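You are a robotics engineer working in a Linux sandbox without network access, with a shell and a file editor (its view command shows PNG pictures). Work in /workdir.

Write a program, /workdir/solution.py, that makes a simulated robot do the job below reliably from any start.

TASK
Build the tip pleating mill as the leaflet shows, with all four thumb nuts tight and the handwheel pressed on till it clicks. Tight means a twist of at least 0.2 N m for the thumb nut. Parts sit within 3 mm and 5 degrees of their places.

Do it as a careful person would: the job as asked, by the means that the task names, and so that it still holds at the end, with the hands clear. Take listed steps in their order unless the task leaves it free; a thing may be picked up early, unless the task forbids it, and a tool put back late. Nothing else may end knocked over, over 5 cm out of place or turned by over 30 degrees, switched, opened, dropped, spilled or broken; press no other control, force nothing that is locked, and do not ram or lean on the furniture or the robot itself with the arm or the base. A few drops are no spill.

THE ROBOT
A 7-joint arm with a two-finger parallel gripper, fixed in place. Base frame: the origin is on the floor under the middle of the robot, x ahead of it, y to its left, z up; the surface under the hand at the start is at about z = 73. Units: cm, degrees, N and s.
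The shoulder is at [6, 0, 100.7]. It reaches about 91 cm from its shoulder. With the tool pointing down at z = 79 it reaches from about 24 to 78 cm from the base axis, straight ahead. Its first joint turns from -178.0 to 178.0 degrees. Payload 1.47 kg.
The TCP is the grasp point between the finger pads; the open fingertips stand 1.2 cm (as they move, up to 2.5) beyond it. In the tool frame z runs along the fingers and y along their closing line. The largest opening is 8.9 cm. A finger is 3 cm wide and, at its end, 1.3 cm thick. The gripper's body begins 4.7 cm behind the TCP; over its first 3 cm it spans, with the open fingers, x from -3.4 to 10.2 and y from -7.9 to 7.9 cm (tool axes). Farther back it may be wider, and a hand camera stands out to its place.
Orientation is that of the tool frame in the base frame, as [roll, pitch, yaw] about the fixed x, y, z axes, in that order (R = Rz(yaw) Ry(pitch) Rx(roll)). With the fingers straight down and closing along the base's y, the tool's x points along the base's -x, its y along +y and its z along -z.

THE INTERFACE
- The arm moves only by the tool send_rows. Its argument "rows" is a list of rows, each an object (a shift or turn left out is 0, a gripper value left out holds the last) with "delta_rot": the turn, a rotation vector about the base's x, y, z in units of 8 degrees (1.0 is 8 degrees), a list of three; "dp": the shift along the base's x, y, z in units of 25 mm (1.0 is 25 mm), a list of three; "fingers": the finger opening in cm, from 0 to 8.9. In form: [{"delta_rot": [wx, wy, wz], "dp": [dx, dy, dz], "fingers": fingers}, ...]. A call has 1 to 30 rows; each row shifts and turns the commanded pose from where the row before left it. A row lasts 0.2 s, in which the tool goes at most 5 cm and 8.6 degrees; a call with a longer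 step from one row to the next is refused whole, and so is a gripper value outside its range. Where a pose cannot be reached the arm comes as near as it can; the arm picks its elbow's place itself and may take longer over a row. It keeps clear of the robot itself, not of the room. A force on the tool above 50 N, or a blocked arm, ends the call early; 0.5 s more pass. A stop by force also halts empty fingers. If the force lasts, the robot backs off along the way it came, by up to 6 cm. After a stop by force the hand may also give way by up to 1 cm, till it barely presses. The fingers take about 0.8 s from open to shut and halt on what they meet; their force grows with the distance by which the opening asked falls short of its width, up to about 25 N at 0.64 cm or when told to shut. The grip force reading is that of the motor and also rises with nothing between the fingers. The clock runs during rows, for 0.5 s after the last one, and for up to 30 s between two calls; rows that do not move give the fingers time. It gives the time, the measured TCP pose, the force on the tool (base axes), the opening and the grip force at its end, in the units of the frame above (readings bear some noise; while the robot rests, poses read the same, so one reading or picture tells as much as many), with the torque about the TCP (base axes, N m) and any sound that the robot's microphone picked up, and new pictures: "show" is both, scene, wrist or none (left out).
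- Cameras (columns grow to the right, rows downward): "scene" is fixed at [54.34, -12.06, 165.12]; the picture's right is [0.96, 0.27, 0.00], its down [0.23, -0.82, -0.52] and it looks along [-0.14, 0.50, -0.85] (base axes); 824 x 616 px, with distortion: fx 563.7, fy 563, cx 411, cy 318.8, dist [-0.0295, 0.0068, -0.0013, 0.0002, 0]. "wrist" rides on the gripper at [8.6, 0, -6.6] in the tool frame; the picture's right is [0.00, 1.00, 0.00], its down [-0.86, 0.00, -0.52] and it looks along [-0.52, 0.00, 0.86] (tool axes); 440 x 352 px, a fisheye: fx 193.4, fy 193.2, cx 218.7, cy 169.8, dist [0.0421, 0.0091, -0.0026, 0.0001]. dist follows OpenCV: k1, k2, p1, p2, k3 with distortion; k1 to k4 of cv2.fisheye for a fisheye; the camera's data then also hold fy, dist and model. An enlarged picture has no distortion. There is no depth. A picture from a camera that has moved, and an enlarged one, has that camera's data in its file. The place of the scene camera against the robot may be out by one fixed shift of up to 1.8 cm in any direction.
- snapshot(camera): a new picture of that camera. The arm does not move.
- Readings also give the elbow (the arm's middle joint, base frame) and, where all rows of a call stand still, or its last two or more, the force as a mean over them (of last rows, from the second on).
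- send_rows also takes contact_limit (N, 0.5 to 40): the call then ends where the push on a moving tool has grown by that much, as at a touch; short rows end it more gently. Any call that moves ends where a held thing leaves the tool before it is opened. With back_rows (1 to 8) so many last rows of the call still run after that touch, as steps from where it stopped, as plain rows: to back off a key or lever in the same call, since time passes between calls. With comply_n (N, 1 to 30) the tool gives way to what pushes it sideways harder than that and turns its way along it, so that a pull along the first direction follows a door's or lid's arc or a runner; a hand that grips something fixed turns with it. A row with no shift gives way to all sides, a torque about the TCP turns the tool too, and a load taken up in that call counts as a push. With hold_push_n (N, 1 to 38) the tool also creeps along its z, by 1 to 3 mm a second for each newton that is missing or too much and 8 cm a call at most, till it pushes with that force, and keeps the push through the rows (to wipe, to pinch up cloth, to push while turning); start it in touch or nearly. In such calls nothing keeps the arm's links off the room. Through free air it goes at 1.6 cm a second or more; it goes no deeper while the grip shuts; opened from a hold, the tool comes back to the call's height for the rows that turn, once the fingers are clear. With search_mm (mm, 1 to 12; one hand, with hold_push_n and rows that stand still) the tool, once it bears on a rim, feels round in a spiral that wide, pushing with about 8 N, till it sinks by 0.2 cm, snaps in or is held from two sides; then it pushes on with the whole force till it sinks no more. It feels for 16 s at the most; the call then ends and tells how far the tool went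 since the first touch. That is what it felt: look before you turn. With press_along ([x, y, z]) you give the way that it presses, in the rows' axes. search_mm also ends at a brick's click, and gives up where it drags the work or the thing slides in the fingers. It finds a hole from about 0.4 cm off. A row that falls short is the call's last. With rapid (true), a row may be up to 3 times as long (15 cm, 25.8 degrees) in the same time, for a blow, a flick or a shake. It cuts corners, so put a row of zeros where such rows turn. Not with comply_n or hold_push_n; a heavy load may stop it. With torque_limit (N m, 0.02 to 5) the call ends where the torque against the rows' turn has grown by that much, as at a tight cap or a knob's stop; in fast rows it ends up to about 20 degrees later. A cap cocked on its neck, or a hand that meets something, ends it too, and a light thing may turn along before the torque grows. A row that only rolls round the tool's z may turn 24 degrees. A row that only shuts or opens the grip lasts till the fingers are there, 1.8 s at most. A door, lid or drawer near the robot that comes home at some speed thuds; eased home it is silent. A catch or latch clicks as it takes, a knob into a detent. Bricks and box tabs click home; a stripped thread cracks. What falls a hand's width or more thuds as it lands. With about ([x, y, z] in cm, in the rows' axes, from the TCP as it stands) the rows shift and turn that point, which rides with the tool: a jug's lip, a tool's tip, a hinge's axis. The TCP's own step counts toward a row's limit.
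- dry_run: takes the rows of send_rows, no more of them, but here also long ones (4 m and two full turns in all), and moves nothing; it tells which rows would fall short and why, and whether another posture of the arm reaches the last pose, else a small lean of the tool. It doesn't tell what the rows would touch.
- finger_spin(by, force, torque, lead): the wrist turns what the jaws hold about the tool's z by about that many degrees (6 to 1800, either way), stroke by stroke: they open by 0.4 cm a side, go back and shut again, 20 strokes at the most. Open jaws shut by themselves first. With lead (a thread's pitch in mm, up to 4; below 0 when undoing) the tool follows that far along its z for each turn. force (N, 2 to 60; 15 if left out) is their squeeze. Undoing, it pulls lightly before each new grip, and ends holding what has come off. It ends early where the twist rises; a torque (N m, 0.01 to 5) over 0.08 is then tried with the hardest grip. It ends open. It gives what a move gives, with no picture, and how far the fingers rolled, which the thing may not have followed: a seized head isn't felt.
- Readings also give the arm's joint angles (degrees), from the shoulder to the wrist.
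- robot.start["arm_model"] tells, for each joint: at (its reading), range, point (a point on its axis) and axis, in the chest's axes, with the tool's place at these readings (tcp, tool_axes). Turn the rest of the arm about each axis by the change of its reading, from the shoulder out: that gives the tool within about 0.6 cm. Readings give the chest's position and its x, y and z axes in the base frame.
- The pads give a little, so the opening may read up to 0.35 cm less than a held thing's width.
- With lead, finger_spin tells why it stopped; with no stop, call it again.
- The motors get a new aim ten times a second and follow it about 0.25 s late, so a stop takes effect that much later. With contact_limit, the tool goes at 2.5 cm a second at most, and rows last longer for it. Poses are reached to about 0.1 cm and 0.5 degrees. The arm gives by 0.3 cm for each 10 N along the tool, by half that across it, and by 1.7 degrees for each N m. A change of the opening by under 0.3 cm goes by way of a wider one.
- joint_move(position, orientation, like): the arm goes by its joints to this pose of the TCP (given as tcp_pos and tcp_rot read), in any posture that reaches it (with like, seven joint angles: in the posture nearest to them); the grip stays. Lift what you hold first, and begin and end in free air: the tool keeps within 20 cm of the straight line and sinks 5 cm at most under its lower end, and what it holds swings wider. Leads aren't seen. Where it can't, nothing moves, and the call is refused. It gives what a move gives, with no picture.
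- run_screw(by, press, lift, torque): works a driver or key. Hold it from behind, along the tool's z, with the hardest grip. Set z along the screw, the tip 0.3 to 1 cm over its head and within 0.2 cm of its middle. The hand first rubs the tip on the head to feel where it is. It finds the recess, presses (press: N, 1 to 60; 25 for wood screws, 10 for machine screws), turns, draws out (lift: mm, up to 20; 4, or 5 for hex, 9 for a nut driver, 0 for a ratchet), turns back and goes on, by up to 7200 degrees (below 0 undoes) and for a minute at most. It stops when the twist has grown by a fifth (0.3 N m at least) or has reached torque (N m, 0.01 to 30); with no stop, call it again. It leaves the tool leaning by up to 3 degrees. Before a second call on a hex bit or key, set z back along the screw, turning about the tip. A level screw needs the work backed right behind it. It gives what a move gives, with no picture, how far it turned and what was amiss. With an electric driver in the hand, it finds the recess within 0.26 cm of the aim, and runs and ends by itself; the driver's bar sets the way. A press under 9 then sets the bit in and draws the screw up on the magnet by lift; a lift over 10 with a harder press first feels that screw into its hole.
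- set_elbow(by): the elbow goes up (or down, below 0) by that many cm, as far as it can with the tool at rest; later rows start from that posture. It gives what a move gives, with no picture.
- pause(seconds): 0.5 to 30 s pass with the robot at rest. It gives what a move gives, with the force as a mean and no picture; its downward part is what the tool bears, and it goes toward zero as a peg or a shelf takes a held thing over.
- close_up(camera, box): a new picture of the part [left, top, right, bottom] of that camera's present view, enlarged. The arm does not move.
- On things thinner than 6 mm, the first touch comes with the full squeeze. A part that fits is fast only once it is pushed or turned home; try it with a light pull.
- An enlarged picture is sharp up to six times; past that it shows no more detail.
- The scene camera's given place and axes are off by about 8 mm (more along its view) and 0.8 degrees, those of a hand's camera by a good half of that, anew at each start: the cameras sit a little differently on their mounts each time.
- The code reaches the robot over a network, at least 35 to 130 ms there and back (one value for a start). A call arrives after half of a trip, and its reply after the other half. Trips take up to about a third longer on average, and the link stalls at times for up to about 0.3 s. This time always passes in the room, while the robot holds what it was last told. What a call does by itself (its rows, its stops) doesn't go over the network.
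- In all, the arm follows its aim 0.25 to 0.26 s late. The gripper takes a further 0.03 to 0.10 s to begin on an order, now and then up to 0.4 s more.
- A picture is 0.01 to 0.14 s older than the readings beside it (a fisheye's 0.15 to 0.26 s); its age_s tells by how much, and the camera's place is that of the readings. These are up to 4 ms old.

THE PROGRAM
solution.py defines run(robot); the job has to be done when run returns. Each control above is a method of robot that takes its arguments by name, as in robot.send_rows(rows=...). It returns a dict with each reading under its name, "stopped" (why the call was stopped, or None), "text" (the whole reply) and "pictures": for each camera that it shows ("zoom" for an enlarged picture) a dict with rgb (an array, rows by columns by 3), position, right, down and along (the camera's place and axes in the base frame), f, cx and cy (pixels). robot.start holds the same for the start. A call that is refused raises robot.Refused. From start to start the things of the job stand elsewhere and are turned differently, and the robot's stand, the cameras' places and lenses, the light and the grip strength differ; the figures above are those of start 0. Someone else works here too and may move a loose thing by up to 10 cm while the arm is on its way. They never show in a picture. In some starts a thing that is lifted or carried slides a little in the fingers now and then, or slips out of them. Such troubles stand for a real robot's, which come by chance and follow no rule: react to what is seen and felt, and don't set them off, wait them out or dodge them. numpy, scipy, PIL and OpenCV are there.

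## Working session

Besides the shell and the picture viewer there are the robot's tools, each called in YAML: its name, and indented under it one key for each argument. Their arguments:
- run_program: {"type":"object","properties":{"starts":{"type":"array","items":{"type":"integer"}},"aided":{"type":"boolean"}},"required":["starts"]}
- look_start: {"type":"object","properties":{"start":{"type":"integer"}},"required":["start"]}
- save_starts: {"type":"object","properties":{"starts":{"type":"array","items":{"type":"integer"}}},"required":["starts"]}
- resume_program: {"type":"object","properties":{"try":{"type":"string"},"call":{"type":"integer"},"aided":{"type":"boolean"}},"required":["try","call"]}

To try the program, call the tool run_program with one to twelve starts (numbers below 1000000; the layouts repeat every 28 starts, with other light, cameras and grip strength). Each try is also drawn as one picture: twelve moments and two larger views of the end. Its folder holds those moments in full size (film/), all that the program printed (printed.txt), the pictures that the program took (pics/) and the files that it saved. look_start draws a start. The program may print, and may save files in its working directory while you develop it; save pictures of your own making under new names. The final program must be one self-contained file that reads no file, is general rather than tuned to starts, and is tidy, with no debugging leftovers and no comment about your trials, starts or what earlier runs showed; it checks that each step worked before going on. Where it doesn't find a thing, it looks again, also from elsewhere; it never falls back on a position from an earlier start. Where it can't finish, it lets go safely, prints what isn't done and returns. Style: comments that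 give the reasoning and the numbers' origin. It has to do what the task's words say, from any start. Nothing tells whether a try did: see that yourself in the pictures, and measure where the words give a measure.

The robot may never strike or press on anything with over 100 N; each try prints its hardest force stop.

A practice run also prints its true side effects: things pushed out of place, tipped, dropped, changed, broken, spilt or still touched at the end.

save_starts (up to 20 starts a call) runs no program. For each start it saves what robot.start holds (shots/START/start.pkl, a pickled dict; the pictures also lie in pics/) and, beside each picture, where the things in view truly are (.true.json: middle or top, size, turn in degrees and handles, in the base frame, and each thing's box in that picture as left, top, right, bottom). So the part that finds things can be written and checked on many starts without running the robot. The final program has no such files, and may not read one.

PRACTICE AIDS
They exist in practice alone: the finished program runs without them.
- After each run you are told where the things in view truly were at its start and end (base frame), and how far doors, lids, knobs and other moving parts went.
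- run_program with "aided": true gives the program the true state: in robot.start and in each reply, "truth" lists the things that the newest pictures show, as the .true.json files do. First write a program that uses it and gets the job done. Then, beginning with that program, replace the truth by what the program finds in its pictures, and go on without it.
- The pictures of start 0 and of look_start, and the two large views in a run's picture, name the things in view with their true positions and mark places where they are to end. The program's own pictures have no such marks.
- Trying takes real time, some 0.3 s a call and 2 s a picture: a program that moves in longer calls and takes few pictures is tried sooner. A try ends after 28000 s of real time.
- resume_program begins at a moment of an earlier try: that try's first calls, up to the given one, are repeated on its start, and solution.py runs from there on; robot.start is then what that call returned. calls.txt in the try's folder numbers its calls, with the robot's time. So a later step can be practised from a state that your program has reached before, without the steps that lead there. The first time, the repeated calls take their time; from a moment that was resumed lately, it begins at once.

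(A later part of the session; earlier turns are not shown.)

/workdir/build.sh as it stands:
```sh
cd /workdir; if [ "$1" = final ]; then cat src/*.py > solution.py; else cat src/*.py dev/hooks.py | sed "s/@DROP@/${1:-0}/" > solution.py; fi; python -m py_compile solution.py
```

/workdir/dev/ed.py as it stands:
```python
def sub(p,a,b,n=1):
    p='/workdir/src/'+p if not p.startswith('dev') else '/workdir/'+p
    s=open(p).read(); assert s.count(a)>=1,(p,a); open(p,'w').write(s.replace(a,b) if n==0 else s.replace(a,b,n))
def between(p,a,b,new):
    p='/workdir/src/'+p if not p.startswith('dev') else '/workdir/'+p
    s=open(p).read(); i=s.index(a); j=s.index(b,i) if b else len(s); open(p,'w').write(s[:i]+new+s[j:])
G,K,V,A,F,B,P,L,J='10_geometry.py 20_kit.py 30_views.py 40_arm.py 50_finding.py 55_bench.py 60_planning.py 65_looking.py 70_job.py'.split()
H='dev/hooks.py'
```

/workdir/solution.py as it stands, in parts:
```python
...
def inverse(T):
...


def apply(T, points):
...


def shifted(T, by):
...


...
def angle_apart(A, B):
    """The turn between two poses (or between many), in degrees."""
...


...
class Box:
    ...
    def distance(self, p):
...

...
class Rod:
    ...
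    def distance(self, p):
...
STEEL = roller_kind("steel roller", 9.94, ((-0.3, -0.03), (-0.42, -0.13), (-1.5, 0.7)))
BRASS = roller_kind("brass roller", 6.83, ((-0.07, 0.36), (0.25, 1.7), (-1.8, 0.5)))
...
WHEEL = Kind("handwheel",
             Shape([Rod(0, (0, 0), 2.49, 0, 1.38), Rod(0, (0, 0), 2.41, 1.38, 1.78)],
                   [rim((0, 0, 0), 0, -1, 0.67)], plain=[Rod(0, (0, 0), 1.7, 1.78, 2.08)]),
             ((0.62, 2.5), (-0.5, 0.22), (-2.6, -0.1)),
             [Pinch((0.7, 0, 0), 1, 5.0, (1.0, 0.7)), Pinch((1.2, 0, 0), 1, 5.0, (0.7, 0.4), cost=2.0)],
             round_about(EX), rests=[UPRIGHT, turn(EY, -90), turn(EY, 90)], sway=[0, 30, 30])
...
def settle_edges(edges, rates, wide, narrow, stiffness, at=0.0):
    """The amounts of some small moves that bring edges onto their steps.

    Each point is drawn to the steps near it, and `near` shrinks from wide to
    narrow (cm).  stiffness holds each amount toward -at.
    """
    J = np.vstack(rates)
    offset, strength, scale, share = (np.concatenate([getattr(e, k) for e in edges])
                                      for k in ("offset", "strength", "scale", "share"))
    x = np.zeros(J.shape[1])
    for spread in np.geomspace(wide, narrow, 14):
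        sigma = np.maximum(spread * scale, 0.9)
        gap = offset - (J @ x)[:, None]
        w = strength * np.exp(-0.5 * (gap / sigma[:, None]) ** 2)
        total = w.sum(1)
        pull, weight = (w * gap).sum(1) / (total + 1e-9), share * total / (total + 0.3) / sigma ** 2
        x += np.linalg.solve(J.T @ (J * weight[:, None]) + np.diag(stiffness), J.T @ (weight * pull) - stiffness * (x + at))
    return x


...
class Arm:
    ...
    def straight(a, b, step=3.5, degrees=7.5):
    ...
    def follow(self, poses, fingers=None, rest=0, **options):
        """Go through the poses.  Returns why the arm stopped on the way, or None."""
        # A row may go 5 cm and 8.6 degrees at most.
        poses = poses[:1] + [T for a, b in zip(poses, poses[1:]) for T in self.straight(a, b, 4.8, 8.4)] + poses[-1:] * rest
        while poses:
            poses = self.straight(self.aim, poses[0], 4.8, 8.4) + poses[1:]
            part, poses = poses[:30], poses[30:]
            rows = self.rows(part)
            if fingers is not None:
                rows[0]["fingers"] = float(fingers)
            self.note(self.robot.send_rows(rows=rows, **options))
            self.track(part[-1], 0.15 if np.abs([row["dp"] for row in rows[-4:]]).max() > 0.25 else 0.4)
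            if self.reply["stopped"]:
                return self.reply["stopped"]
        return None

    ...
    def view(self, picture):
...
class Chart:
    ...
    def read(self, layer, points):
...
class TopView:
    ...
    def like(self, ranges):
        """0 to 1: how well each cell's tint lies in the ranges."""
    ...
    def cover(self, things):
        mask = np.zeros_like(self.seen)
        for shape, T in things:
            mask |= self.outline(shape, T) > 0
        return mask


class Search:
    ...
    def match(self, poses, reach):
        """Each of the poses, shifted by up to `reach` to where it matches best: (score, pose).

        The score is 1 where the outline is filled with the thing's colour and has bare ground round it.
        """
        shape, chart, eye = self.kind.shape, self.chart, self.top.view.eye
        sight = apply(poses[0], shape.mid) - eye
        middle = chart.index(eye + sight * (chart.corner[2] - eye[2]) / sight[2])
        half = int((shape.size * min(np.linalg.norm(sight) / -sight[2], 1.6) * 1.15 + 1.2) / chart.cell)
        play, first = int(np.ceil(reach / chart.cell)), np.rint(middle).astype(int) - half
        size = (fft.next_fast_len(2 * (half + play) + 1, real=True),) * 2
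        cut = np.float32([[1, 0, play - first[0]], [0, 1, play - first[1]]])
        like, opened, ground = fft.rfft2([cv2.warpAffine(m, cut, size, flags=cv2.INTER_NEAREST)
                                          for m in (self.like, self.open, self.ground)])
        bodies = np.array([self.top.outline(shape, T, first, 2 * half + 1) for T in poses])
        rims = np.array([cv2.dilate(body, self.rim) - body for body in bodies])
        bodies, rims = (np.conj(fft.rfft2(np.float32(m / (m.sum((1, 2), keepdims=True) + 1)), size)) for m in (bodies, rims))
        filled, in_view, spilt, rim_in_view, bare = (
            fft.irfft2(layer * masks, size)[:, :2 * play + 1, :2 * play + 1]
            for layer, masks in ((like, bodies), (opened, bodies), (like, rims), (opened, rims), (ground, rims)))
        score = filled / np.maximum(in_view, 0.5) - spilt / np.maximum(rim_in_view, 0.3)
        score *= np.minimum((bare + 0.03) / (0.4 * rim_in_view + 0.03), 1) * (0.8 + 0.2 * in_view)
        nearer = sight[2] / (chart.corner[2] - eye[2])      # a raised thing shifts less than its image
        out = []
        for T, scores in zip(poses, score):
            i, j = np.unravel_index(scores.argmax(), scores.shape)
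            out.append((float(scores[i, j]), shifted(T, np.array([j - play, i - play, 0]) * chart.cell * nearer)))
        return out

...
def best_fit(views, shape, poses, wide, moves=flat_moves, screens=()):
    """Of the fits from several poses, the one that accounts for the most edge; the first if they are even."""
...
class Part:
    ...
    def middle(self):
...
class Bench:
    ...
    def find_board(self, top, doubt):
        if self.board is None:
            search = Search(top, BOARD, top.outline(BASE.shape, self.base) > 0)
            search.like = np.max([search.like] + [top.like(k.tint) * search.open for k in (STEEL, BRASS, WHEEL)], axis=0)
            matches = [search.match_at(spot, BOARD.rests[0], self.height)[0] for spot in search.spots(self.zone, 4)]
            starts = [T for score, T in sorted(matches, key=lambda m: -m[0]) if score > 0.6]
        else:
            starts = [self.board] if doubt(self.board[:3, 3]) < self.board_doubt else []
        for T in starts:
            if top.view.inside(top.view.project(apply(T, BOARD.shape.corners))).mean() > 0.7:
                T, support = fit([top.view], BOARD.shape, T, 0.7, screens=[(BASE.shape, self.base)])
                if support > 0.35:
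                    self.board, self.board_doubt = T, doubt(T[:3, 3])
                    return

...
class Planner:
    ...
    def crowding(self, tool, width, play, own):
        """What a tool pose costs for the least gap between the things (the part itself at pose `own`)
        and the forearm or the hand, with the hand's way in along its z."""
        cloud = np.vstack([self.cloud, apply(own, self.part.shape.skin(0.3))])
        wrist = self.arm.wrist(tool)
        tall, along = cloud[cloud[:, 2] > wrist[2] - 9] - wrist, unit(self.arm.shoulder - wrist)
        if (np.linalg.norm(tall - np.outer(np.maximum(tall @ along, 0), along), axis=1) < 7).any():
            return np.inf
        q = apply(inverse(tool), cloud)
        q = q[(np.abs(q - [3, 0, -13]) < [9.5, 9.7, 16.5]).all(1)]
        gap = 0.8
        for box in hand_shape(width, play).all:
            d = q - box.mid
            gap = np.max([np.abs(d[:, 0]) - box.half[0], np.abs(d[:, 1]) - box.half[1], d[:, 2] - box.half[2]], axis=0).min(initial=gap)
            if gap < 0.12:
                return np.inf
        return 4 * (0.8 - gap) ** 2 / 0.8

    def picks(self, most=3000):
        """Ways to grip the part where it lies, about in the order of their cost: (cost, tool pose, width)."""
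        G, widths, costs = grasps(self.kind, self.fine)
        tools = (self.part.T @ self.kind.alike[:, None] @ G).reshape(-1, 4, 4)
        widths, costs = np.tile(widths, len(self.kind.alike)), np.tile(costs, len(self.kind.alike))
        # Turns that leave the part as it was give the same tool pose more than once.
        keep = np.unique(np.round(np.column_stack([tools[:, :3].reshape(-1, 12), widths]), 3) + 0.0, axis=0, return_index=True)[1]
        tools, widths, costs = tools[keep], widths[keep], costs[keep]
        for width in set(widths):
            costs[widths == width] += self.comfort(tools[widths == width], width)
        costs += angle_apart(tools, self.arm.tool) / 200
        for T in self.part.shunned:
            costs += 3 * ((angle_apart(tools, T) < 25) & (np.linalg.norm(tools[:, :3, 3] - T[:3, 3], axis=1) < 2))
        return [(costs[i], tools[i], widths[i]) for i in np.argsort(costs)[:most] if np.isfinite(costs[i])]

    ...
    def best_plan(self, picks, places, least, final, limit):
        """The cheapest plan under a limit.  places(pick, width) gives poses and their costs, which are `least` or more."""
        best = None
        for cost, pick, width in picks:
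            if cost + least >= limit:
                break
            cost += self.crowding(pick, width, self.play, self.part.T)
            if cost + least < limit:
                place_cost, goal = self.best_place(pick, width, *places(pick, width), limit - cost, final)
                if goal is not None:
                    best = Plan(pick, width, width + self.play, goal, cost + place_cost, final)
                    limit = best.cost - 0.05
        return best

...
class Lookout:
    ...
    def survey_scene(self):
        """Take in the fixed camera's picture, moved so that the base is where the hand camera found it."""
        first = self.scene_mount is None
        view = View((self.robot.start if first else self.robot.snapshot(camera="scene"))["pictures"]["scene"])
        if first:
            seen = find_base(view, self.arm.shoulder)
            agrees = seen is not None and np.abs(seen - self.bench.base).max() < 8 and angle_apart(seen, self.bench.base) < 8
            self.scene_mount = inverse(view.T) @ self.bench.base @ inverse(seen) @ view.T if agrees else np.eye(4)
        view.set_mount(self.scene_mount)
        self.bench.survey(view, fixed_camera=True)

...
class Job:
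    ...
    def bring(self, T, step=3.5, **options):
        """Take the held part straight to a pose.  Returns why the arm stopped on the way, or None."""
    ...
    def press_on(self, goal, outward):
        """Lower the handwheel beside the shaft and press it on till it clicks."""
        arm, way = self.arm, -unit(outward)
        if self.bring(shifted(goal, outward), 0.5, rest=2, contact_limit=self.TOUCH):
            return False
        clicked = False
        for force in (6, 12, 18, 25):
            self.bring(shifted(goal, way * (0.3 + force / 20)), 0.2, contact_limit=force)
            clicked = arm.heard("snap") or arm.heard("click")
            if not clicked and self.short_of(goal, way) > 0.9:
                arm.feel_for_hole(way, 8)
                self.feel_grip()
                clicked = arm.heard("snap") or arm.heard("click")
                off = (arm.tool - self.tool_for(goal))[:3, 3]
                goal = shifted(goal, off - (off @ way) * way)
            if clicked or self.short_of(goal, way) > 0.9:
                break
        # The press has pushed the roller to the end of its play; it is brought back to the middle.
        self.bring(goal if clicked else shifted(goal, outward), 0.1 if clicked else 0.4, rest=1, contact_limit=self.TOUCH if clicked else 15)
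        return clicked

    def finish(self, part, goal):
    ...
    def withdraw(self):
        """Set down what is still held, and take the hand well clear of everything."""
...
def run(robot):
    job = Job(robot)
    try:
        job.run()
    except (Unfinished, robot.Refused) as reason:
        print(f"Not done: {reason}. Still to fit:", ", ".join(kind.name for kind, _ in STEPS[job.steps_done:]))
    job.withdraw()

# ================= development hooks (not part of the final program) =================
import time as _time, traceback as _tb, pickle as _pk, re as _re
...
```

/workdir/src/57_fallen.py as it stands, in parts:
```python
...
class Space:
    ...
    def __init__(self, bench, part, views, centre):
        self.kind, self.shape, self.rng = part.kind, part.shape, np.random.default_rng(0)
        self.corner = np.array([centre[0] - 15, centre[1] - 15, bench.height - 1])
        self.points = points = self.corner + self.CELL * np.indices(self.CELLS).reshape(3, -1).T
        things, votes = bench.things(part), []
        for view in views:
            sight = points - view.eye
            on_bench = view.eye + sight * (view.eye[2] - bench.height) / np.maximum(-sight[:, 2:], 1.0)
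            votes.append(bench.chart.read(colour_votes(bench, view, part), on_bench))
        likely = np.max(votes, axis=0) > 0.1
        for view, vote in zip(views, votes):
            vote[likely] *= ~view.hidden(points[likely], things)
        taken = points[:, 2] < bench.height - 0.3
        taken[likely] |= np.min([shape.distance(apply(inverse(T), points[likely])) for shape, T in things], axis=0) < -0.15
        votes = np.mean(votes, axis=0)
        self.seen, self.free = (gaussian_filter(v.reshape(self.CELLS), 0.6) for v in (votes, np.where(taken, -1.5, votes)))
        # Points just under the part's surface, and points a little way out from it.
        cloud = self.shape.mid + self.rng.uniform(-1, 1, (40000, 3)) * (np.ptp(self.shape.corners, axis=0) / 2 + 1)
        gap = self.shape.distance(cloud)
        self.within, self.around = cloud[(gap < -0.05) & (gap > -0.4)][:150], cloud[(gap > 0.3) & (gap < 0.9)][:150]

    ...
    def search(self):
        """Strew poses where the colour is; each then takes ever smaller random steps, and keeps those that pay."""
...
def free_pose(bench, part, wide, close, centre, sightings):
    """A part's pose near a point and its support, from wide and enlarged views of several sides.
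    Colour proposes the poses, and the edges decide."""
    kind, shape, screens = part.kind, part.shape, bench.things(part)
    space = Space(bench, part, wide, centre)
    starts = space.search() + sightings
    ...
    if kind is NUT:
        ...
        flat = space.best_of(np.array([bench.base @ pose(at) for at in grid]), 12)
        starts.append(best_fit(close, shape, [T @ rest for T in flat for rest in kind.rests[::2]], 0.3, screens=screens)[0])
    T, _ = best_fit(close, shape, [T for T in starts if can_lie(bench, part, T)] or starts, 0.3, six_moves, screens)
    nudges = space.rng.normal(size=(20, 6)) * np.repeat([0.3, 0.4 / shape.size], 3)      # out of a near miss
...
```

```bash
cd /workdir && rm -rf src_v5 && cp -r src src_v5 && cat > /tmp/e.py <<'EOF'
exec(open('/workdir/dev/ed.py').read())
FA='57_fallen.py'
sub(V,"""        x += np.linalg.solve(J.T @ (J * weight[:, None]) + np.diag(stiffness), J.T @ (weight * pull) - stiffness * (x + at))
""","""        x += np.linalg.solve(J.T @ (J * weight[:, None]) + np.diag(stiffness),
                             J.T @ (weight * pull) - stiffness * (x + at))
""")
sub(A,"""        poses = poses[:1] + [T for a, b in zip(poses, poses[1:]) for T in self.straight(a, b, 4.8, 8.4)] + poses[-1:] * rest
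""","""        between = [T for a, b in zip(poses, poses[1:]) for T in self.straight(a, b, 4.8, 8.4)]
        poses = poses[:1] + between + poses[-1:] * rest
""")
sub(F,"""        bodies, rims = (np.conj(fft.rfft2(np.float32(m / (m.sum((1, 2), keepdims=True) + 1)), size)) for m in (bodies, rims))
""","""        bodies, rims = (np.conj(fft.rfft2(np.float32(m / (m.sum((1, 2), keepdims=True) + 1)), size))
                        for m in (bodies, rims))
""")
sub(B,"""            search.like = np.max([search.like] + [top.like(k.tint) * search.open for k in (STEEL, BRASS, WHEEL)], axis=0)
""","""            lying_on_it = [top.like(kind.tint) * search.open for kind in (STEEL, BRASS, WHEEL)]
            search.like = np.max([search.like, *lying_on_it], axis=0)
""")
sub(FA,"""        taken[likely] |= np.min([shape.distance(apply(inverse(T), points[likely])) for shape, T in things], axis=0) < -0.15
""","""        for shape, T in things:
            taken[likely] |= shape.distance(apply(inverse(T), points[likely])) < -0.15
""")
sub(FA,"""        self.seen, self.free = (gaussian_filter(v.reshape(self.CELLS), 0.6) for v in (votes, np.where(taken, -1.5, votes)))
""","""        self.seen = gaussian_filter(votes.reshape(self.CELLS), 0.6)
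        self.free = gaussian_filter(np.where(taken, -1.5, votes).reshape(self.CELLS), 0.6)
""")
sub(FA,"""        starts.append(best_fit(close, shape, [T @ rest for T in flat for rest in kind.rests[::2]], 0.3, screens=screens)[0])
""","""        either_way_up = [T @ rest for T in flat for rest in kind.rests[::2]]
        starts.append(best_fit(close, shape, either_way_up, 0.3, screens=screens)[0])
""")
sub(P,"""            gap = np.max([np.abs(d[:, 0]) - box.half[0], np.abs(d[:, 1]) - box.half[1], d[:, 2] - box.half[2]], axis=0).min(initial=gap)
""","""            d[:, :2] = np.abs(d[:, :2])     # not so along z: the box has swept all that lies behind it
            gap = (d - box.half).max(1).min(initial=gap)
""")
sub(P,"""        keep = np.unique(np.round(np.column_stack([tools[:, :3].reshape(-1, 12), widths]), 3) + 0.0, axis=0, return_index=True)[1]
""","""        keys = np.round(np.column_stack([tools[:, :3].reshape(-1, 12), widths]), 3) + 0.0
        keep = np.unique(keys, axis=0, return_index=True)[1]
""")
sub(P,"costs += 3 * ((angle_apart(tools, T) < 25)","costs += 6 * ((angle_apart(tools, T) < 25)")
sub(P,'''        """The cheapest plan under a limit.  places(pick, width) gives poses and their costs, which are `least` or more."""
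''','''        """The cheapest plan under a limit.  places(pick, width) gives poses, and costs of `least` or more."""
''')
sub(L,"""            agrees = seen is not None and np.abs(seen - self.bench.base).max() < 8 and angle_apart(seen, self.bench.base) < 8
            self.scene_mount = inverse(view.T) @ self.bench.base @ inverse(seen) @ view.T if agrees else np.eye(4)
""","""            agrees = seen is not None and np.abs(seen - base).max() < 8 and angle_apart(seen, base) < 8
            self.scene_mount = inverse(view.T) @ base @ inverse(seen) @ view.T if agrees else np.eye(4)
""")
sub(L,"""        first = self.scene_mount is None
""","""        first, base = self.scene_mount is None, self.bench.base
""")
sub(J,"""        # The press has pushed the roller to the end of its play; it is brought back to the middle.
        self.bring(goal if clicked else shifted(goal, outward), 0.1 if clicked else 0.4, rest=1, contact_limit=self.TOUCH if clicked else 15)
        return clicked
""","""        if clicked:
            # The press has pushed the roller to the end of its play; a light pull brings it back to the middle.
            self.bring(goal, 0.1, rest=1, contact_limit=self.TOUCH)
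        else:
            self.bring(shifted(goal, outward), 0.4, rest=1, contact_limit=15)
        return clicked
""")
sub(J,"""STEPS[job.steps_done:]))
    job.withdraw()
""","""STEPS[job.steps_done:]))
    finally:
        job.withdraw()
""")
EOF
python /tmp/e.py && sh build.sh final && awk 'length>120 {print FILENAME": "FNR": "length}' solution.py; python - <<'EOF'
import ast,re,collections
s=open('/workdir/solution.py').read()
t=ast.parse(s)
names=collections.Counter(re.findall(r'[A-Za-z_][A-Za-z_0-9]*',s))
for n in ast.walk(t):
    if isinstance(n,(ast.FunctionDef,ast.ClassDef)) and names[n.name]<2 and not n.name.startswith('__'): print('unused def',n.name)
    if isinstance(n,ast.Name) and isinstance(n.ctx,ast.Store) and names[n.id]<2: print('unused name',n.id,n.lineno)
    if isinstance(n,ast.Attribute) and isinstance(n.ctx,ast.Store) and names[n.attr]<2: print('unused attr',n.attr,n.lineno)
    if isinstance(n,ast.alias) and names[(n.asname or n.name).split('.')[-1]]<2: print('unused import',n.name)
for f in ast.walk(t):
    if isinstance(f,ast.FunctionDef):
        st={n.id for n in ast.walk(f) if isinstance(n,ast.Name) and isinstance(n.ctx,ast.Store)}|{a.arg for a in f.args.args}
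        ld={n.id for n in ast.walk(f) if isinstance(n,ast.Name) and isinstance(n.ctx,ast.Load)}
        u=st-ld-{'_','self'}
        if u: print(f.name,f.lineno,u)
at=collections.Counter(n.attr for n in ast.walk(t) if isinstance(n,ast.Attribute) and isinstance(n.ctx,ast.Load))
print({n.attr for n in ast.walk(t) if isinstance(n,ast.Attribute) and isinstance(n.ctx,ast.Store) and not at[n.attr]})
EOF
```

```text
edges 540 {'eye', 'step'}
set()
```

```bash
cd /workdir && sh build.sh
```

```text
(no output)
```

run_program:
  starts: [196,197,198,199,200,201,202,203,204,205]

```text
start 196: the program ran to its end; ended at 1757 s after 441 calls; force stops 0; side effects: none; picture: runs/031_start196/film.png
truly, at the start (base frame, cm): brown bearing block middle [49.5, 57.5, 73.7], turned 106.0 degrees; brown bearing block middle [56.1, 51.3, 73.7], turned -105.0 degrees; white bearing block middle [25.1, 51.5, 74.5], turned 160.0 degrees; white bearing block middle [27.3, 72.7, 74.5], turned 93.0 degrees; blue bearing block middle [36.6, 72.5, 74.0], turned 137.0 degrees; blue bearing block middle [34.2, 47.0, 74.0], turned 177.0 degrees; steel roller middle [63.2, 33.9, 75.3], turned 42.0 degrees; brass roller middle [66.6, 39.1, 75.3], turned 42.0 degrees; feed guide middle [62.6, 16.7, 74.0], turned 91.0 degrees; catch tray middle [40.2, 61.5, 74.5], turned -168.0 degrees; handwheel middle [74.3, 29.4, 76.3], turned -138.0 degrees; thumb nut middle [63.2, 5.7, 73.7], turned -123.0 degrees; thumb nut middle [46.6, 19.7, 73.7], turned 138.0 degrees; thumb nut middle [33.2, 30.6, 73.7], turned -10.0 degrees; thumb nut middle [49.7, 28.1, 73.7], turned 35.0 degrees
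truly, at the end (base frame, cm): brown bearing block middle [39.9, 43.6, 77.3], turned -45.0 degrees; brown bearing block middle [47.7, 35.6, 77.3], turned -45.0 degrees; white bearing block middle [39.9, 43.5, 79.6], turned 135.0 degrees; white bearing block middle [47.8, 35.6, 79.6], turned 135.0 degrees; blue bearing block middle [47.8, 35.6, 82.1], turned 135.0 degrees; blue bearing block middle [39.8, 43.6, 82.1], turned -46.0 degrees; steel roller middle [44.9, 38.6, 78.1], turned 45.0 degrees; brass roller middle [43.8, 39.6, 81.1], turned 45.0 degrees; feed guide middle [39.4, 35.3, 80.0], turned -45.0 degrees; catch tray middle [48.9, 44.6, 75.7], turned -45.0 degrees; handwheel middle [50.6, 32.8, 78.1], turned -135.0 degrees; thumb nut middle [45.8, 33.7, 83.8], turned -147.0 degrees; thumb nut middle [37.9, 41.6, 83.8], turned 113.0 degrees; thumb nut middle [41.9, 45.5, 83.8], turned -39.0 degrees; thumb nut middle [49.8, 37.6, 83.8], turned 11.0 degrees
[141] make_out brown block sup 0.62/0.62 4 [-31.4  -3.8   0. ] rest 0 tilt 0 
[203] SLIP white block [-5.6  -0.23 17.36] o 0.0
[207] survey wrist +white[-17.   2.] missing - 2.4s
[216] make_out white block sup 0.72/0.72 4 [-16.9   1.5   0. ] rest 0 tilt 0 
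[252] SLIP blue block [-10.57  -1.58  16.86] o 0.0
[256] survey wrist +blue [-12.  -2.] missing - 1.5s
[265] make_out blue block sup 0.65/0.65 4 [-11.8  -1.9   0. ] rest 0 tilt 0 
[300] HOLD UNSEEN thumb nut sup 0.27/0.30 d [ 0.72 -0.08 -0.76] rot 0.0
steps 15 calls 441 real 2354 cpu 394

start 197: the program ran to its end; ended at 1235 s after 276 calls; force stops 0; side effects: none; picture: runs/031_start197/film.png
truly, at the start (base frame, cm): brown bearing block middle [58.1, 48.0, 73.7], turned -137.0 degrees; brown bearing block middle [50.4, 22.8, 73.7], turned -104.0 degrees; white bearing block middle [61.0, 33.4, 74.5], turned 91.0 degrees; white bearing block middle [44.7, 34.5, 74.5], turned -95.0 degrees; blue bearing block middle [61.8, 23.3, 74.0], turned 158.0 degrees; blue bearing block middle [30.3, 28.7, 74.0], turned -30.0 degrees; steel roller middle [50.8, -11.7, 75.3], turned 4.0 degrees; brass roller middle [56.7, -9.8, 75.3], turned 4.0 degrees; feed guide middle [39.8, -16.9, 74.0], turned 38.0 degrees; catch tray middle [39.7, 19.9, 74.5], turned 67.0 degrees; handwheel middle [56.7, -22.1, 76.3], turned -176.0 degrees; thumb nut middle [35.1, -8.3, 73.7], turned 92.0 degrees; thumb nut middle [70.1, -29.6, 73.7], turned -73.0 degrees; thumb nut middle [63.9, -29.3, 73.7], turned 31.0 degrees; thumb nut middle [63.4, 2.2, 73.7], turned 162.0 degrees; roller board middle [54.0, -13.4, 73.6], turned -86.0 degrees
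truly, at the end (base frame, cm): brown bearing block middle [44.0, 1.4, 77.3], turned -89.0 degrees; brown bearing block middle [44.0, 12.6, 77.3], turned -90.0 degrees; white bearing block middle [44.1, 1.4, 79.6], turned 90.0 degrees; white bearing block middle [44.0, 12.6, 79.6], turned -90.0 degrees; blue bearing block middle [44.1, 1.4, 82.1], turned 90.0 degrees; blue bearing block middle [44.0, 12.6, 82.1], turned -90.0 degrees; steel roller middle [44.0, 5.5, 78.1], turned 0.0 degrees; brass roller middle [44.0, 7.0, 81.1], turned 0.0 degrees; feed guide middle [37.8, 7.0, 80.0], turned -90.0 degrees; catch tray middle [51.3, 7.1, 75.7], turned -90.0 degrees; handwheel middle [44.0, -2.6, 78.1], turned -180.0 degrees; thumb nut middle [46.8, 1.4, 83.8], turned 128.0 degrees; thumb nut middle [41.2, 1.4, 83.8], turned -106.0 degrees; thumb nut middle [41.2, 12.6, 83.8], turned -22.0 degrees; thumb nut middle [46.8, 12.6, 83.8], turned 129.0 degrees; roller board middle [54.0, -13.4, 73.6], turned -86.0 degrees
[35] hold brown block SLID sup 0.75/0.75 d [-0.01 -0.    0.24] rot -0.0 
[98] survey wrist blue [-22. -13.]>[-16. -15.] missing - 1.1s
[98] examine blue block False
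[124] hold blue block SLID sup 0.75/0.75 d [-0.01 -0.    0.25] rot -0.0 
[211] felt thumb nut ['h: [-0.03, 0.1, -0.69]'] stopped in row 5: it sank and bears agai
[250] hold catch tray SLID sup 0.52/0.62 d [ 0.1  -0.01  0.34] rot 2.0 
[256] felt catch tray ['h: [0.55, 0.05, -0.35]'] stopped in row 5: it sank and bears agai
steps 15 calls 276 real 1623 cpu 126

start 198: the program ran to its end; ended at 1471 s after 372 calls; force stops 0; side effects: none; picture: runs/031_start198/film.png
truly, at the start (base frame, cm): brown bearing block middle [56.0, 10.2, 73.7], turned 109.0 degrees; brown bearing block middle [69.0, 11.1, 73.7], turned 107.0 degrees; white bearing block middle [72.9, -2.0, 74.5], turned -176.0 degrees; white bearing block middle [63.6, 28.6, 74.5], turned -104.0 degrees; blue bearing block middle [44.0, 18.4, 74.0], turned 40.0 degrees; blue bearing block middle [41.6, 29.6, 74.0], turned 98.0 degrees; steel roller middle [61.7, -21.6, 75.3], turned 1.0 degrees; brass roller middle [67.7, -20.0, 75.3], turned 0.0 degrees; feed guide middle [54.2, -47.2, 74.0], turned 86.0 degrees; catch tray middle [54.7, 40.8, 74.5], turned 130.0 degrees; handwheel middle [67.0, -32.4, 76.3], turned -180.0 degrees; thumb nut middle [47.8, 8.9, 73.7], turned 116.0 degrees; thumb nut middle [81.9, -29.8, 73.7], turned -44.0 degrees; thumb nut middle [66.7, -6.9, 73.7], turned -26.0 degrees; thumb nut middle [42.1, -41.8, 73.7], turned 173.0 degrees
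truly, at the end (base frame, cm): brown bearing block middle [54.0, 2.6, 77.3], turned 90.0 degrees; brown bearing block middle [54.0, -8.6, 77.3], turned 90.0 degrees; white bearing block middle [54.0, 2.6, 79.6], turned -90.0 degrees; white bearing block middle [54.0, -8.6, 79.6], turned -90.0 degrees; blue bearing block middle [54.0, 2.6, 82.1], turned 90.0 degrees; blue bearing block middle [54.0, -8.6, 82.1], turned 90.0 degrees; steel roller middle [54.0, -4.5, 78.1], turned 0.0 degrees; brass roller middle [54.0, -2.9, 81.1], turned 0.0 degrees; feed guide middle [47.8, -3.0, 80.0], turned -90.0 degrees; catch tray middle [61.3, -3.0, 75.7], turned 90.0 degrees; handwheel middle [54.0, -12.6, 78.1], turned 180.0 degrees; thumb nut middle [56.8, 2.6, 83.8], turned 89.0 degrees; thumb nut middle [51.2, 2.6, 83.8], turned -71.0 degrees; thumb nut middle [56.8, -8.6, 83.8], turned -60.0 degrees; thumb nut middle [51.2, -8.6, 83.8], turned 159.0 degrees
[52] survey wrist +brown[-8.  5.] missing - 2.2s
[61] make_out brown block sup 0.67/0.67 4 [-8.   4.6  1.1] rest 0 tilt 2 
[88] make_out brown block sup 0.65/0.65 4 [-19.5   4.8  -0.2] rest 0 tilt 0 
[88] examine brown block False
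[96] SLIP brown block [-6.31  2.38 17.27] o 0.01
[100] survey wrist +brown[-19.   4.] missing - 1.8s
[109] make_out brown block sup 0.60/0.60 4 [-19.4   4.5   0. ] rest 0 tilt 0 
[221] felt thumb nut [': [-0.05, 0.02, -0.04]'] stopped in row 5: it sank and bears agai
steps 15 calls 372 real 1985 cpu 240

start 199: the program ran to its end; ended at 486 s after 247 calls; force stops 0; side effects: none; picture: runs/031_start199/film.png
truly, at the start (base frame, cm): brown bearing block middle [13.0, 53.0, 73.7], turned 159.0 degrees; brown bearing block middle [22.7, 66.7, 73.7], turned 30.0 degrees; white bearing block middle [18.4, 45.3, 74.5], turned -154.0 degrees; white bearing block middle [35.6, 77.8, 74.5], turned 23.0 degrees; blue bearing block middle [7.2, 64.5, 74.0], turned -29.0 degrees; blue bearing block middle [34.7, 57.8, 74.0], turned -104.0 degrees; steel roller middle [55.9, 32.1, 75.3], turned 61.0 degrees; brass roller middle [57.3, 38.1, 75.3], turned 61.0 degrees; feed guide middle [56.2, 15.1, 74.0], turned -141.0 degrees; catch tray middle [46.8, 53.2, 74.5], turned 37.0 degrees; handwheel middle [67.9, 31.4, 76.3], turned -119.0 degrees; thumb nut middle [32.7, 50.4, 73.7], turned 30.0 degrees; thumb nut middle [27.5, 29.0, 73.7], turned -71.0 degrees; thumb nut middle [78.4, 23.8, 73.7], turned -178.0 degrees; thumb nut middle [39.8, 28.6, 73.7], turned -133.0 degrees
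truly, at the end (base frame, cm): brown bearing block middle [32.8, 43.6, 77.3], turned 135.0 degrees; brown bearing block middle [40.7, 35.6, 77.3], turned -45.0 degrees; white bearing block middle [32.8, 43.6, 79.6], turned -45.0 degrees; white bearing block middle [39.3, 82.4, 74.5], turned 23.0 degrees; blue bearing block middle [7.2, 64.5, 74.0], turned -29.0 degrees; blue bearing block middle [34.7, 57.8, 74.0], turned -104.0 degrees; steel roller middle [37.8, 38.5, 78.1], turned 45.0 degrees; brass roller middle [57.3, 38.1, 75.3], turned 61.0 degrees; feed guide middle [56.2, 15.1, 74.0], turned -141.0 degrees; catch tray middle [46.8, 53.2, 74.5], turned 37.0 degrees; handwheel middle [67.9, 31.4, 76.3], turned -119.0 degrees; thumb nut middle [32.7, 50.4, 73.7], turned 30.0 degrees; thumb nut middle [27.5, 29.0, 73.7], turned -71.0 degrees; thumb nut middle [78.4, 23.8, 73.7], turned -178.0 degrees; thumb nut middle [39.8, 28.6, 73.7], turned -133.0 degrees
Not done: a white block would not go into its place. Still to fit: white block, brass roller, blue block, blue block, thumb nut, thumb nut, thumb nut, thumb nut, handwheel, catch tray, feed guide
[236] NO PLAN False white block [-28.67  31.88   0.  ] 0.1s
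[236] NO PLAN True white block [-28.67  31.88   0.  ] 1.6s
[239] NO PLAN False white block [-28.67  31.91   0.  ] 0.1s
[239] NO PLAN True white block [-28.67  31.91   0.  ] 1.5s
[242] NO PLAN False white block [-28.67  31.91   0.  ] 0.2s
[242] NO PLAN True white block [-28.67  31.91   0.  ] 1.7s
[245] NO PLAN False white block [-28.67  31.91   0.  ] 0.1s
[245] NO PLAN True white block [-28.67  31.91   0.  ] 1.8s
steps 4 calls 247 real 953 cpu 242

start 200: the program ran to its end; ended at 1325 s after 299 calls; force stops 0; side effects: none; picture: runs/031_start200/film.png
truly, at the start (base frame, cm): brown bearing block middle [24.5, 66.6, 73.7], turned -46.0 degrees; brown bearing block middle [59.3, 53.2, 73.7], turned 57.0 degrees; white bearing block middle [35.7, 51.2, 74.5], turned 128.0 degrees; white bearing block middle [40.7, 64.3, 74.5], turned 138.0 degrees; blue bearing block middle [33.7, 57.0, 74.0], turned 148.0 degrees; blue bearing block middle [27.7, 37.9, 74.0], turned -157.0 degrees; steel roller middle [62.2, 29.9, 75.3], turned 42.0 degrees; brass roller middle [65.7, 35.1, 75.3], turned 42.0 degrees; feed guide middle [82.2, 13.5, 74.0], turned -153.0 degrees; catch tray middle [23.2, 47.8, 74.5], turned 118.0 degrees; handwheel middle [73.3, 25.4, 76.3], turned -138.0 degrees; thumb nut middle [57.1, 6.3, 73.7], turned -49.0 degrees; thumb nut middle [37.0, 27.0, 73.7], turned -127.0 degrees; thumb nut middle [44.8, 21.2, 73.7], turned -104.0 degrees; thumb nut middle [52.1, 30.1, 73.7], turned -131.0 degrees
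truly, at the end (base frame, cm): brown bearing block middle [47.9, 35.7, 77.3], turned -45.0 degrees; brown bearing block middle [39.9, 43.5, 77.3], turned 135.0 degrees; white bearing block middle [39.9, 43.6, 79.6], turned 135.0 degrees; white bearing block middle [47.8, 35.7, 79.6], turned 135.0 degrees; blue bearing block middle [47.8, 35.7, 82.1], turned 135.0 degrees; blue bearing block middle [39.8, 43.6, 82.1], turned 135.0 degrees; steel roller middle [44.9, 38.6, 78.1], turned 45.0 degrees; brass roller middle [43.8, 39.7, 81.1], turned 45.0 degrees; feed guide middle [39.5, 35.2, 80.0], turned -45.0 degrees; catch tray middle [48.9, 44.8, 75.7], turned 135.0 degrees; handwheel middle [50.6, 32.9, 78.1], turned -135.0 degrees; thumb nut middle [45.8, 33.7, 83.8], turned -108.0 degrees; thumb nut middle [49.8, 37.6, 83.8], turned -172.0 degrees; thumb nut middle [37.9, 41.6, 83.8], turned -101.0 degrees; thumb nut middle [41.9, 45.5, 83.8], turned -155.0 degrees
[21] SLIP brown block [24.01 -7.93  5.13] o 0.0
[25] survey wrist +brown[24. -8.] feed [46.  9.]>[45.  8.] missing - 2.2s
[34] make_out brown block sup 0.64/0.64 4 [24.1 -7.7  0. ] rest 0 tilt 0 
steps 15 calls 299 real 1720 cpu 160

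start 201: the program ran to its end; ended at 1239 s after 287 calls; force stops 0; side effects: none; picture: runs/031_start201/film.png
truly, at the start (base frame, cm): brown bearing block middle [27.4, 25.3, 73.7], turned -90.0 degrees; brown bearing block middle [26.5, 34.5, 73.7], turned 120.0 degrees; white bearing block middle [36.7, 45.7, 74.5], turned 17.0 degrees; white bearing block middle [48.5, 45.3, 74.5], turned 74.0 degrees; blue bearing block middle [39.2, 59.1, 74.0], turned 163.0 degrees; blue bearing block middle [56.8, 38.2, 74.0], turned -83.0 degrees; steel roller middle [57.9, 6.6, 75.3], turned 40.0 degrees; brass roller middle [61.5, 11.7, 75.3], turned 40.0 degrees; feed guide middle [87.2, 17.9, 74.0], turned 164.0 degrees; catch tray middle [16.2, 40.3, 74.5], turned 81.0 degrees; handwheel middle [68.9, 1.7, 76.3], turned -140.0 degrees; thumb nut middle [51.1, -1.8, 73.7], turned -38.0 degrees; thumb nut middle [67.6, -10.5, 73.7], turned -78.0 degrees; thumb nut middle [63.8, 28.4, 73.7], turned 145.0 degrees; thumb nut middle [39.5, 30.3, 73.7], turned 30.0 degrees
truly, at the end (base frame, cm): brown bearing block middle [43.5, 25.9, 77.3], turned -45.0 degrees; brown bearing block middle [51.4, 17.9, 77.3], turned 135.0 degrees; white bearing block middle [51.4, 18.0, 79.6], turned -45.0 degrees; white bearing block middle [43.4, 25.9, 79.6], turned 135.0 degrees; blue bearing block middle [51.3, 17.9, 82.1], turned 135.0 degrees; blue bearing block middle [43.4, 25.9, 82.1], turned -45.0 degrees; steel roller middle [48.4, 20.9, 78.1], turned 45.0 degrees; brass roller middle [47.3, 22.0, 81.1], turned 45.0 degrees; feed guide middle [43.0, 17.6, 80.0], turned -45.0 degrees; catch tray middle [52.6, 26.9, 75.7], turned -45.0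 degrees; handwheel middle [54.1, 15.1, 78.1], turned -135.0 degrees; thumb nut middle [41.4, 23.9, 83.8], turned -47.0 degrees; thumb nut middle [49.4, 16.0, 83.8], turned -122.0 degrees; thumb nut middle [53.3, 20.0, 83.8], turned 113.0 degrees; thumb nut middle [45.4, 27.9, 83.8], turned 8.0 degrees; roller board middle [61.6, 7.1, 73.6], turned -50.0 degrees
[110] felt blue block [' [-0.11, -0.04, -1.91]'] stopped in row 5: it sank and bears agai
[143] felt thumb nut [': [-0.1, -0.08, -0.68]'] stopped in row 5: it sank and bears agai
[191] felt thumb nut [': [-0.1, -0.06, -0.64]'] stopped in row 5: it sank and bears agai
steps 15 calls 287 real 1676 cpu 126

start 202: the program ran to its end; ended at 1177 s after 268 calls; force stops 0; side effects: none; picture: runs/031_start202/film.png
truly, at the start (base frame, cm): brown bearing block middle [24.4, 33.3, 73.7], turned -5.0 degrees; brown bearing block middle [34.1, 60.6, 73.7], turned -125.0 degrees; white bearing block middle [31.4, 53.8, 74.5], turned -92.0 degrees; white bearing block middle [12.9, 51.6, 74.5], turned -55.0 degrees; blue bearing block middle [28.6, 65.4, 74.0], turned 127.0 degrees; blue bearing block middle [34.5, 41.3, 74.0], turned -10.0 degrees; steel roller middle [65.4, 19.9, 75.3], turned 43.0 degrees; brass roller middle [68.7, 25.1, 75.3], turned 43.0 degrees; feed guide middle [45.6, 13.9, 74.0], turned -129.0 degrees; catch tray middle [26.9, 44.3, 74.5], turned 38.0 degrees; handwheel middle [76.5, 15.5, 76.3], turned -137.0 degrees; thumb nut middle [65.5, 37.8, 73.7], turned -175.0 degrees; thumb nut middle [49.5, 20.0, 73.7], turned 164.0 degrees; thumb nut middle [30.6, 25.8, 73.7], turned 24.0 degrees; thumb nut middle [54.4, 28.2, 73.7], turned -70.0 degrees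; leaflet middle [67.8, 55.3, 86.3], turned -46.0 degrees
truly, at the end (base frame, cm): brown bearing block middle [39.9, 36.5, 77.3], turned -45.0 degrees; brown bearing block middle [47.8, 28.6, 77.3], turned -45.0 degrees; white bearing block middle [39.9, 36.4, 79.6], turned 135.0 degrees; white bearing block middle [47.9, 28.6, 79.6], turned -45.0 degrees; blue bearing block middle [47.8, 28.6, 82.1], turned 135.0 degrees; blue bearing block middle [39.9, 36.4, 82.1], turned -45.0 degrees; steel roller middle [44.9, 31.5, 78.1], turned 45.0 degrees; brass roller middle [43.8, 32.5, 81.1], turned 46.0 degrees; feed guide middle [39.5, 28.1, 80.0], turned -45.0 degrees; catch tray middle [48.9, 37.7, 75.7], turned -45.0 degrees; handwheel middle [50.7, 25.8, 78.1], turned -135.0 degrees; thumb nut middle [45.8, 26.6, 83.8], turned 175.0 degrees; thumb nut middle [49.8, 30.5, 83.8], turned 139.0 degrees; thumb nut middle [37.9, 34.5, 83.8], turned 12.0 degrees; thumb nut middle [41.9, 38.5, 83.8], turned -100.0 degrees
[13] survey scene 14 missing ['steel roller'] 6.9s
[13] survey wrist +steel[23.  6.] missing - 2.9s
steps 15 calls 268 real 1547 cpu 118

start 203: the program ran to its end; ended at 1338 s after 271 calls; force stops 0; side effects: none; picture: runs/031_start203/film.png
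truly, at the start (base frame, cm): brown bearing block middle [32.5, 15.1, 73.7], turned -139.0 degrees; brown bearing block middle [21.8, 32.8, 73.7], turned 47.0 degrees; white bearing block middle [9.6, 39.0, 74.5], turned 156.0 degrees; white bearing block middle [20.1, 48.4, 74.5], turned 44.0 degrees; blue bearing block middle [45.8, 46.9, 74.0], turned -61.0 degrees; blue bearing block middle [6.9, 52.8, 74.0], turned 26.0 degrees; steel roller middle [63.4, 15.6, 75.3], turned 41.0 degrees; brass roller middle [66.9, 20.7, 75.3], turned 41.0 degrees; feed guide middle [63.7, -3.3, 74.0], turned -75.0 degrees; catch tray middle [26.6, 56.0, 74.5], turned -141.0 degrees; handwheel middle [74.3, 10.8, 76.3], turned -139.0 degrees; thumb nut middle [41.2, 10.9, 73.7], turned 140.0 degrees; thumb nut middle [51.9, 5.9, 73.7], turned -23.0 degrees; thumb nut middle [30.4, 39.9, 73.7], turned -26.0 degrees; thumb nut middle [67.9, 31.2, 73.7], turned -149.0 degrees
truly, at the end (base frame, cm): brown bearing block middle [44.3, 25.0, 77.3], turned 135.0 degrees; brown bearing block middle [36.3, 33.0, 77.3], turned 135.0 degrees; white bearing block middle [44.3, 25.0, 79.6], turned 135.0 degrees; white bearing block middle [36.3, 33.0, 79.6], turned -45.0 degrees; blue bearing block middle [36.3, 32.9, 82.1], turned -45.0 degrees; blue bearing block middle [44.3, 25.0, 82.1], turned -45.0 degrees; steel roller middle [41.3, 28.0, 78.1], turned 45.0 degrees; brass roller middle [40.2, 29.0, 81.1], turned 45.0 degrees; feed guide middle [36.0, 24.6, 80.0], turned -45.0 degrees; catch tray middle [45.4, 34.0, 75.7], turned 135.0 degrees; handwheel middle [47.0, 22.3, 78.1], turned -135.0 degrees; thumb nut middle [46.2, 27.0, 83.8], turned 113.0 degrees; thumb nut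 middle [34.4, 31.0, 83.8], turned -25.0 degrees; thumb nut middle [38.3, 34.9, 83.8], turned -108.0 degrees; thumb nut middle [42.3, 23.1, 83.8], turned -161.0 degrees
[212] felt thumb nut [' [-0.03, -0.03, -0.12]'] 
steps 15 calls 271 real 1702 cpu 119

start 204: the program ran to its end; ended at 1379 s after 334 calls; force stops 0; side effects: none; picture: runs/031_start204/film.png
truly, at the start (base frame, cm): brown bearing block middle [22.9, 41.8, 73.7], turned -130.0 degrees; brown bearing block middle [30.8, 75.1, 73.7], turned -138.0 degrees; white bearing block middle [42.4, 57.4, 74.5], turned -92.0 degrees; white bearing block middle [33.4, 51.9, 74.5], turned 169.0 degrees; blue bearing block middle [27.6, 58.2, 74.0], turned -78.0 degrees; blue bearing block middle [6.4, 60.6, 74.0], turned 121.0 degrees; steel roller middle [61.6, 20.0, 75.3], turned 49.0 degrees; brass roller middle [64.4, 25.5, 75.3], turned 49.0 degrees; feed guide middle [57.2, 9.9, 74.0], turned -11.0 degrees; catch tray middle [18.3, 51.4, 74.5], turned 170.0 degrees; handwheel middle [73.2, 16.7, 76.3], turned -131.0 degrees; thumb nut middle [46.1, 19.0, 73.7], turned -15.0 degrees; thumb nut middle [31.9, 30.1, 73.7], turned 15.0 degrees; thumb nut middle [25.3, 47.9, 73.7], turned 65.0 degrees; thumb nut middle [78.6, 22.6, 73.7], turned -174.0 degrees; roller board middle [65.1, 21.0, 73.6], turned -41.0 degrees
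truly, at the end (base frame, cm): brown bearing block middle [39.9, 43.6, 77.3], turned -45.0 degrees; brown bearing block middle [47.8, 35.6, 77.3], turned -45.0 degrees; white bearing block middle [47.7, 35.7, 79.6], turned -45.0 degrees; white bearing block middle [39.8, 43.6, 79.6], turned 135.0 degrees; blue bearing block middle [39.9, 43.6, 82.1], turned -45.0 degrees; blue bearing block middle [47.8, 35.6, 82.1], turned 135.0 degrees; steel roller middle [44.8, 38.6, 78.1], turned 45.0 degrees; brass roller middle [43.7, 39.6, 81.1], turned 45.0 degrees; feed guide middle [39.4, 35.2, 80.0], turned -45.0 degrees; catch tray middle [48.9, 44.7, 75.7], turned 135.0 degrees; handwheel middle [50.5, 32.8, 78.1], turned 45.0 degrees; thumb nut middle [49.8, 37.6, 83.8], turned -40.0 degrees; thumb nut middle [37.9, 41.6, 83.8], turned 20.0 degrees; thumb nut middle [41.9, 45.5, 83.8], turned 36.0 degrees; thumb nut middle [45.8, 33.7, 83.8], turned -47.0 degrees
[26] felt brown block [' [-0.05, -0.06, -6.42]'] stopped in row 5: it sank and bears agai
[123] hold blue block SLID sup 0.76/0.76 d [-0.01  0.01  0.21] rot -0.0 
[220] SLIP thumb nut [41.03  0.19 10.96] o 0.0
[224] survey wrist +thumb[30. -5.] missing - 1.7s
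[233] make_out thumb nut sup 0.57/0.57 4 [30.1 -5.4  1.2] rest 1 tilt 0 
[261] make_out thumb nut sup 0.69/0.69 4 [ 43.5 -11.7  -0.1] rest 0 tilt 3 
[261] examine thumb nut False
[275] felt thumb nut ['ch: [-0.1, 0.0, -0.66]'] stopped in row 5: it sank and bears agai
steps 15 calls 334 real 1733 cpu 196

start 205: the program ran to its end; ended at 1572 s after 377 calls; force stops 0; side effects: none; picture: runs/031_start205/film.png
truly, at the start (base frame, cm): brown bearing block middle [30.8, 43.6, 73.7], turned -49.0 degrees; brown bearing block middle [24.2, 54.3, 73.7], turned -28.0 degrees; white bearing block middle [20.0, 40.5, 74.5], turned -81.0 degrees; white bearing block middle [42.0, 53.1, 74.5], turned 56.0 degrees; blue bearing block middle [35.7, 59.6, 74.0], turned 141.0 degrees; blue bearing block middle [29.9, 71.3, 74.0], turned 116.0 degrees; steel roller middle [59.9, 22.6, 75.3], turned 34.0 degrees; brass roller middle [64.0, 27.2, 75.3], turned 34.0 degrees; feed guide middle [64.5, 0.3, 74.0], turned -8.0 degrees; catch tray middle [24.4, 31.9, 74.5], turned 123.0 degrees; handwheel middle [70.2, 16.5, 76.3], turned -146.0 degrees; thumb nut middle [56.2, 12.2, 73.7], turned -43.0 degrees; thumb nut middle [34.6, 39.0, 73.7], turned 163.0 degrees; thumb nut middle [44.9, 17.5, 73.7], turned -102.0 degrees; thumb nut middle [80.8, 28.1, 73.7], turned 2.0 degrees; leaflet middle [67.7, 54.6, 86.3], turned -53.0 degrees
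truly, at the end (base frame, cm): brown bearing block middle [39.9, 36.5, 77.3], turned -45.0 degrees; brown bearing block middle [47.8, 28.6, 77.3], turned -45.0 degrees; white bearing block middle [47.8, 28.6, 79.6], turned -45.0 degrees; white bearing block middle [39.9, 36.6, 79.6], turned -45.0 degrees; blue bearing block middle [39.8, 36.5, 82.1], turned 135.0 degrees; blue bearing block middle [47.8, 28.6, 82.1], turned 135.0 degrees; steel roller middle [44.9, 31.5, 78.1], turned 45.0 degrees; brass roller middle [43.9, 32.5, 81.1], turned 45.0 degrees; feed guide middle [39.5, 28.1, 80.0], turned -45.0 degrees; catch tray middle [48.9, 37.6, 75.7], turned 135.0 degrees; handwheel middle [50.7, 25.8, 78.1], turned -135.0 degrees; thumb nut middle [37.9, 34.5, 83.8], turned -67.0 degrees; thumb nut middle [41.9, 38.5, 83.8], turned 146.0 degrees; thumb nut middle [49.8, 30.6, 83.8], turned -132.0 degrees; thumb nut middle [45.8, 26.6, 83.8], turned -30.0 degrees
[297] survey wrist +feed [ 17. -11.] missing - 1.9s
[306] make_out feed guide sup 0.71/0.71 4 [ 16.6 -10.6   1.7] rest 1 tilt 0 
[316] hold feed guide SLID sup 0.64/0.67 d [ 0.17  0.09 -0.14] rot -0.0 
[334] make_out feed guide sup 0.62/0.62 4 [ 20.3 -11.1   0. ] rest 0 tilt 0 
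[334] examine feed guide False
[343] hold feed guide SLID sup 0.61/0.68 d [-0.01  0.    0.43] rot 2.2 
[361] make_out feed guide sup 0.66/0.66 4 [38.7 -6.1  0. ] rest 0 tilt 0 
[361] examine feed guide False
steps 15 calls 377 real 2133 cpu 370
```

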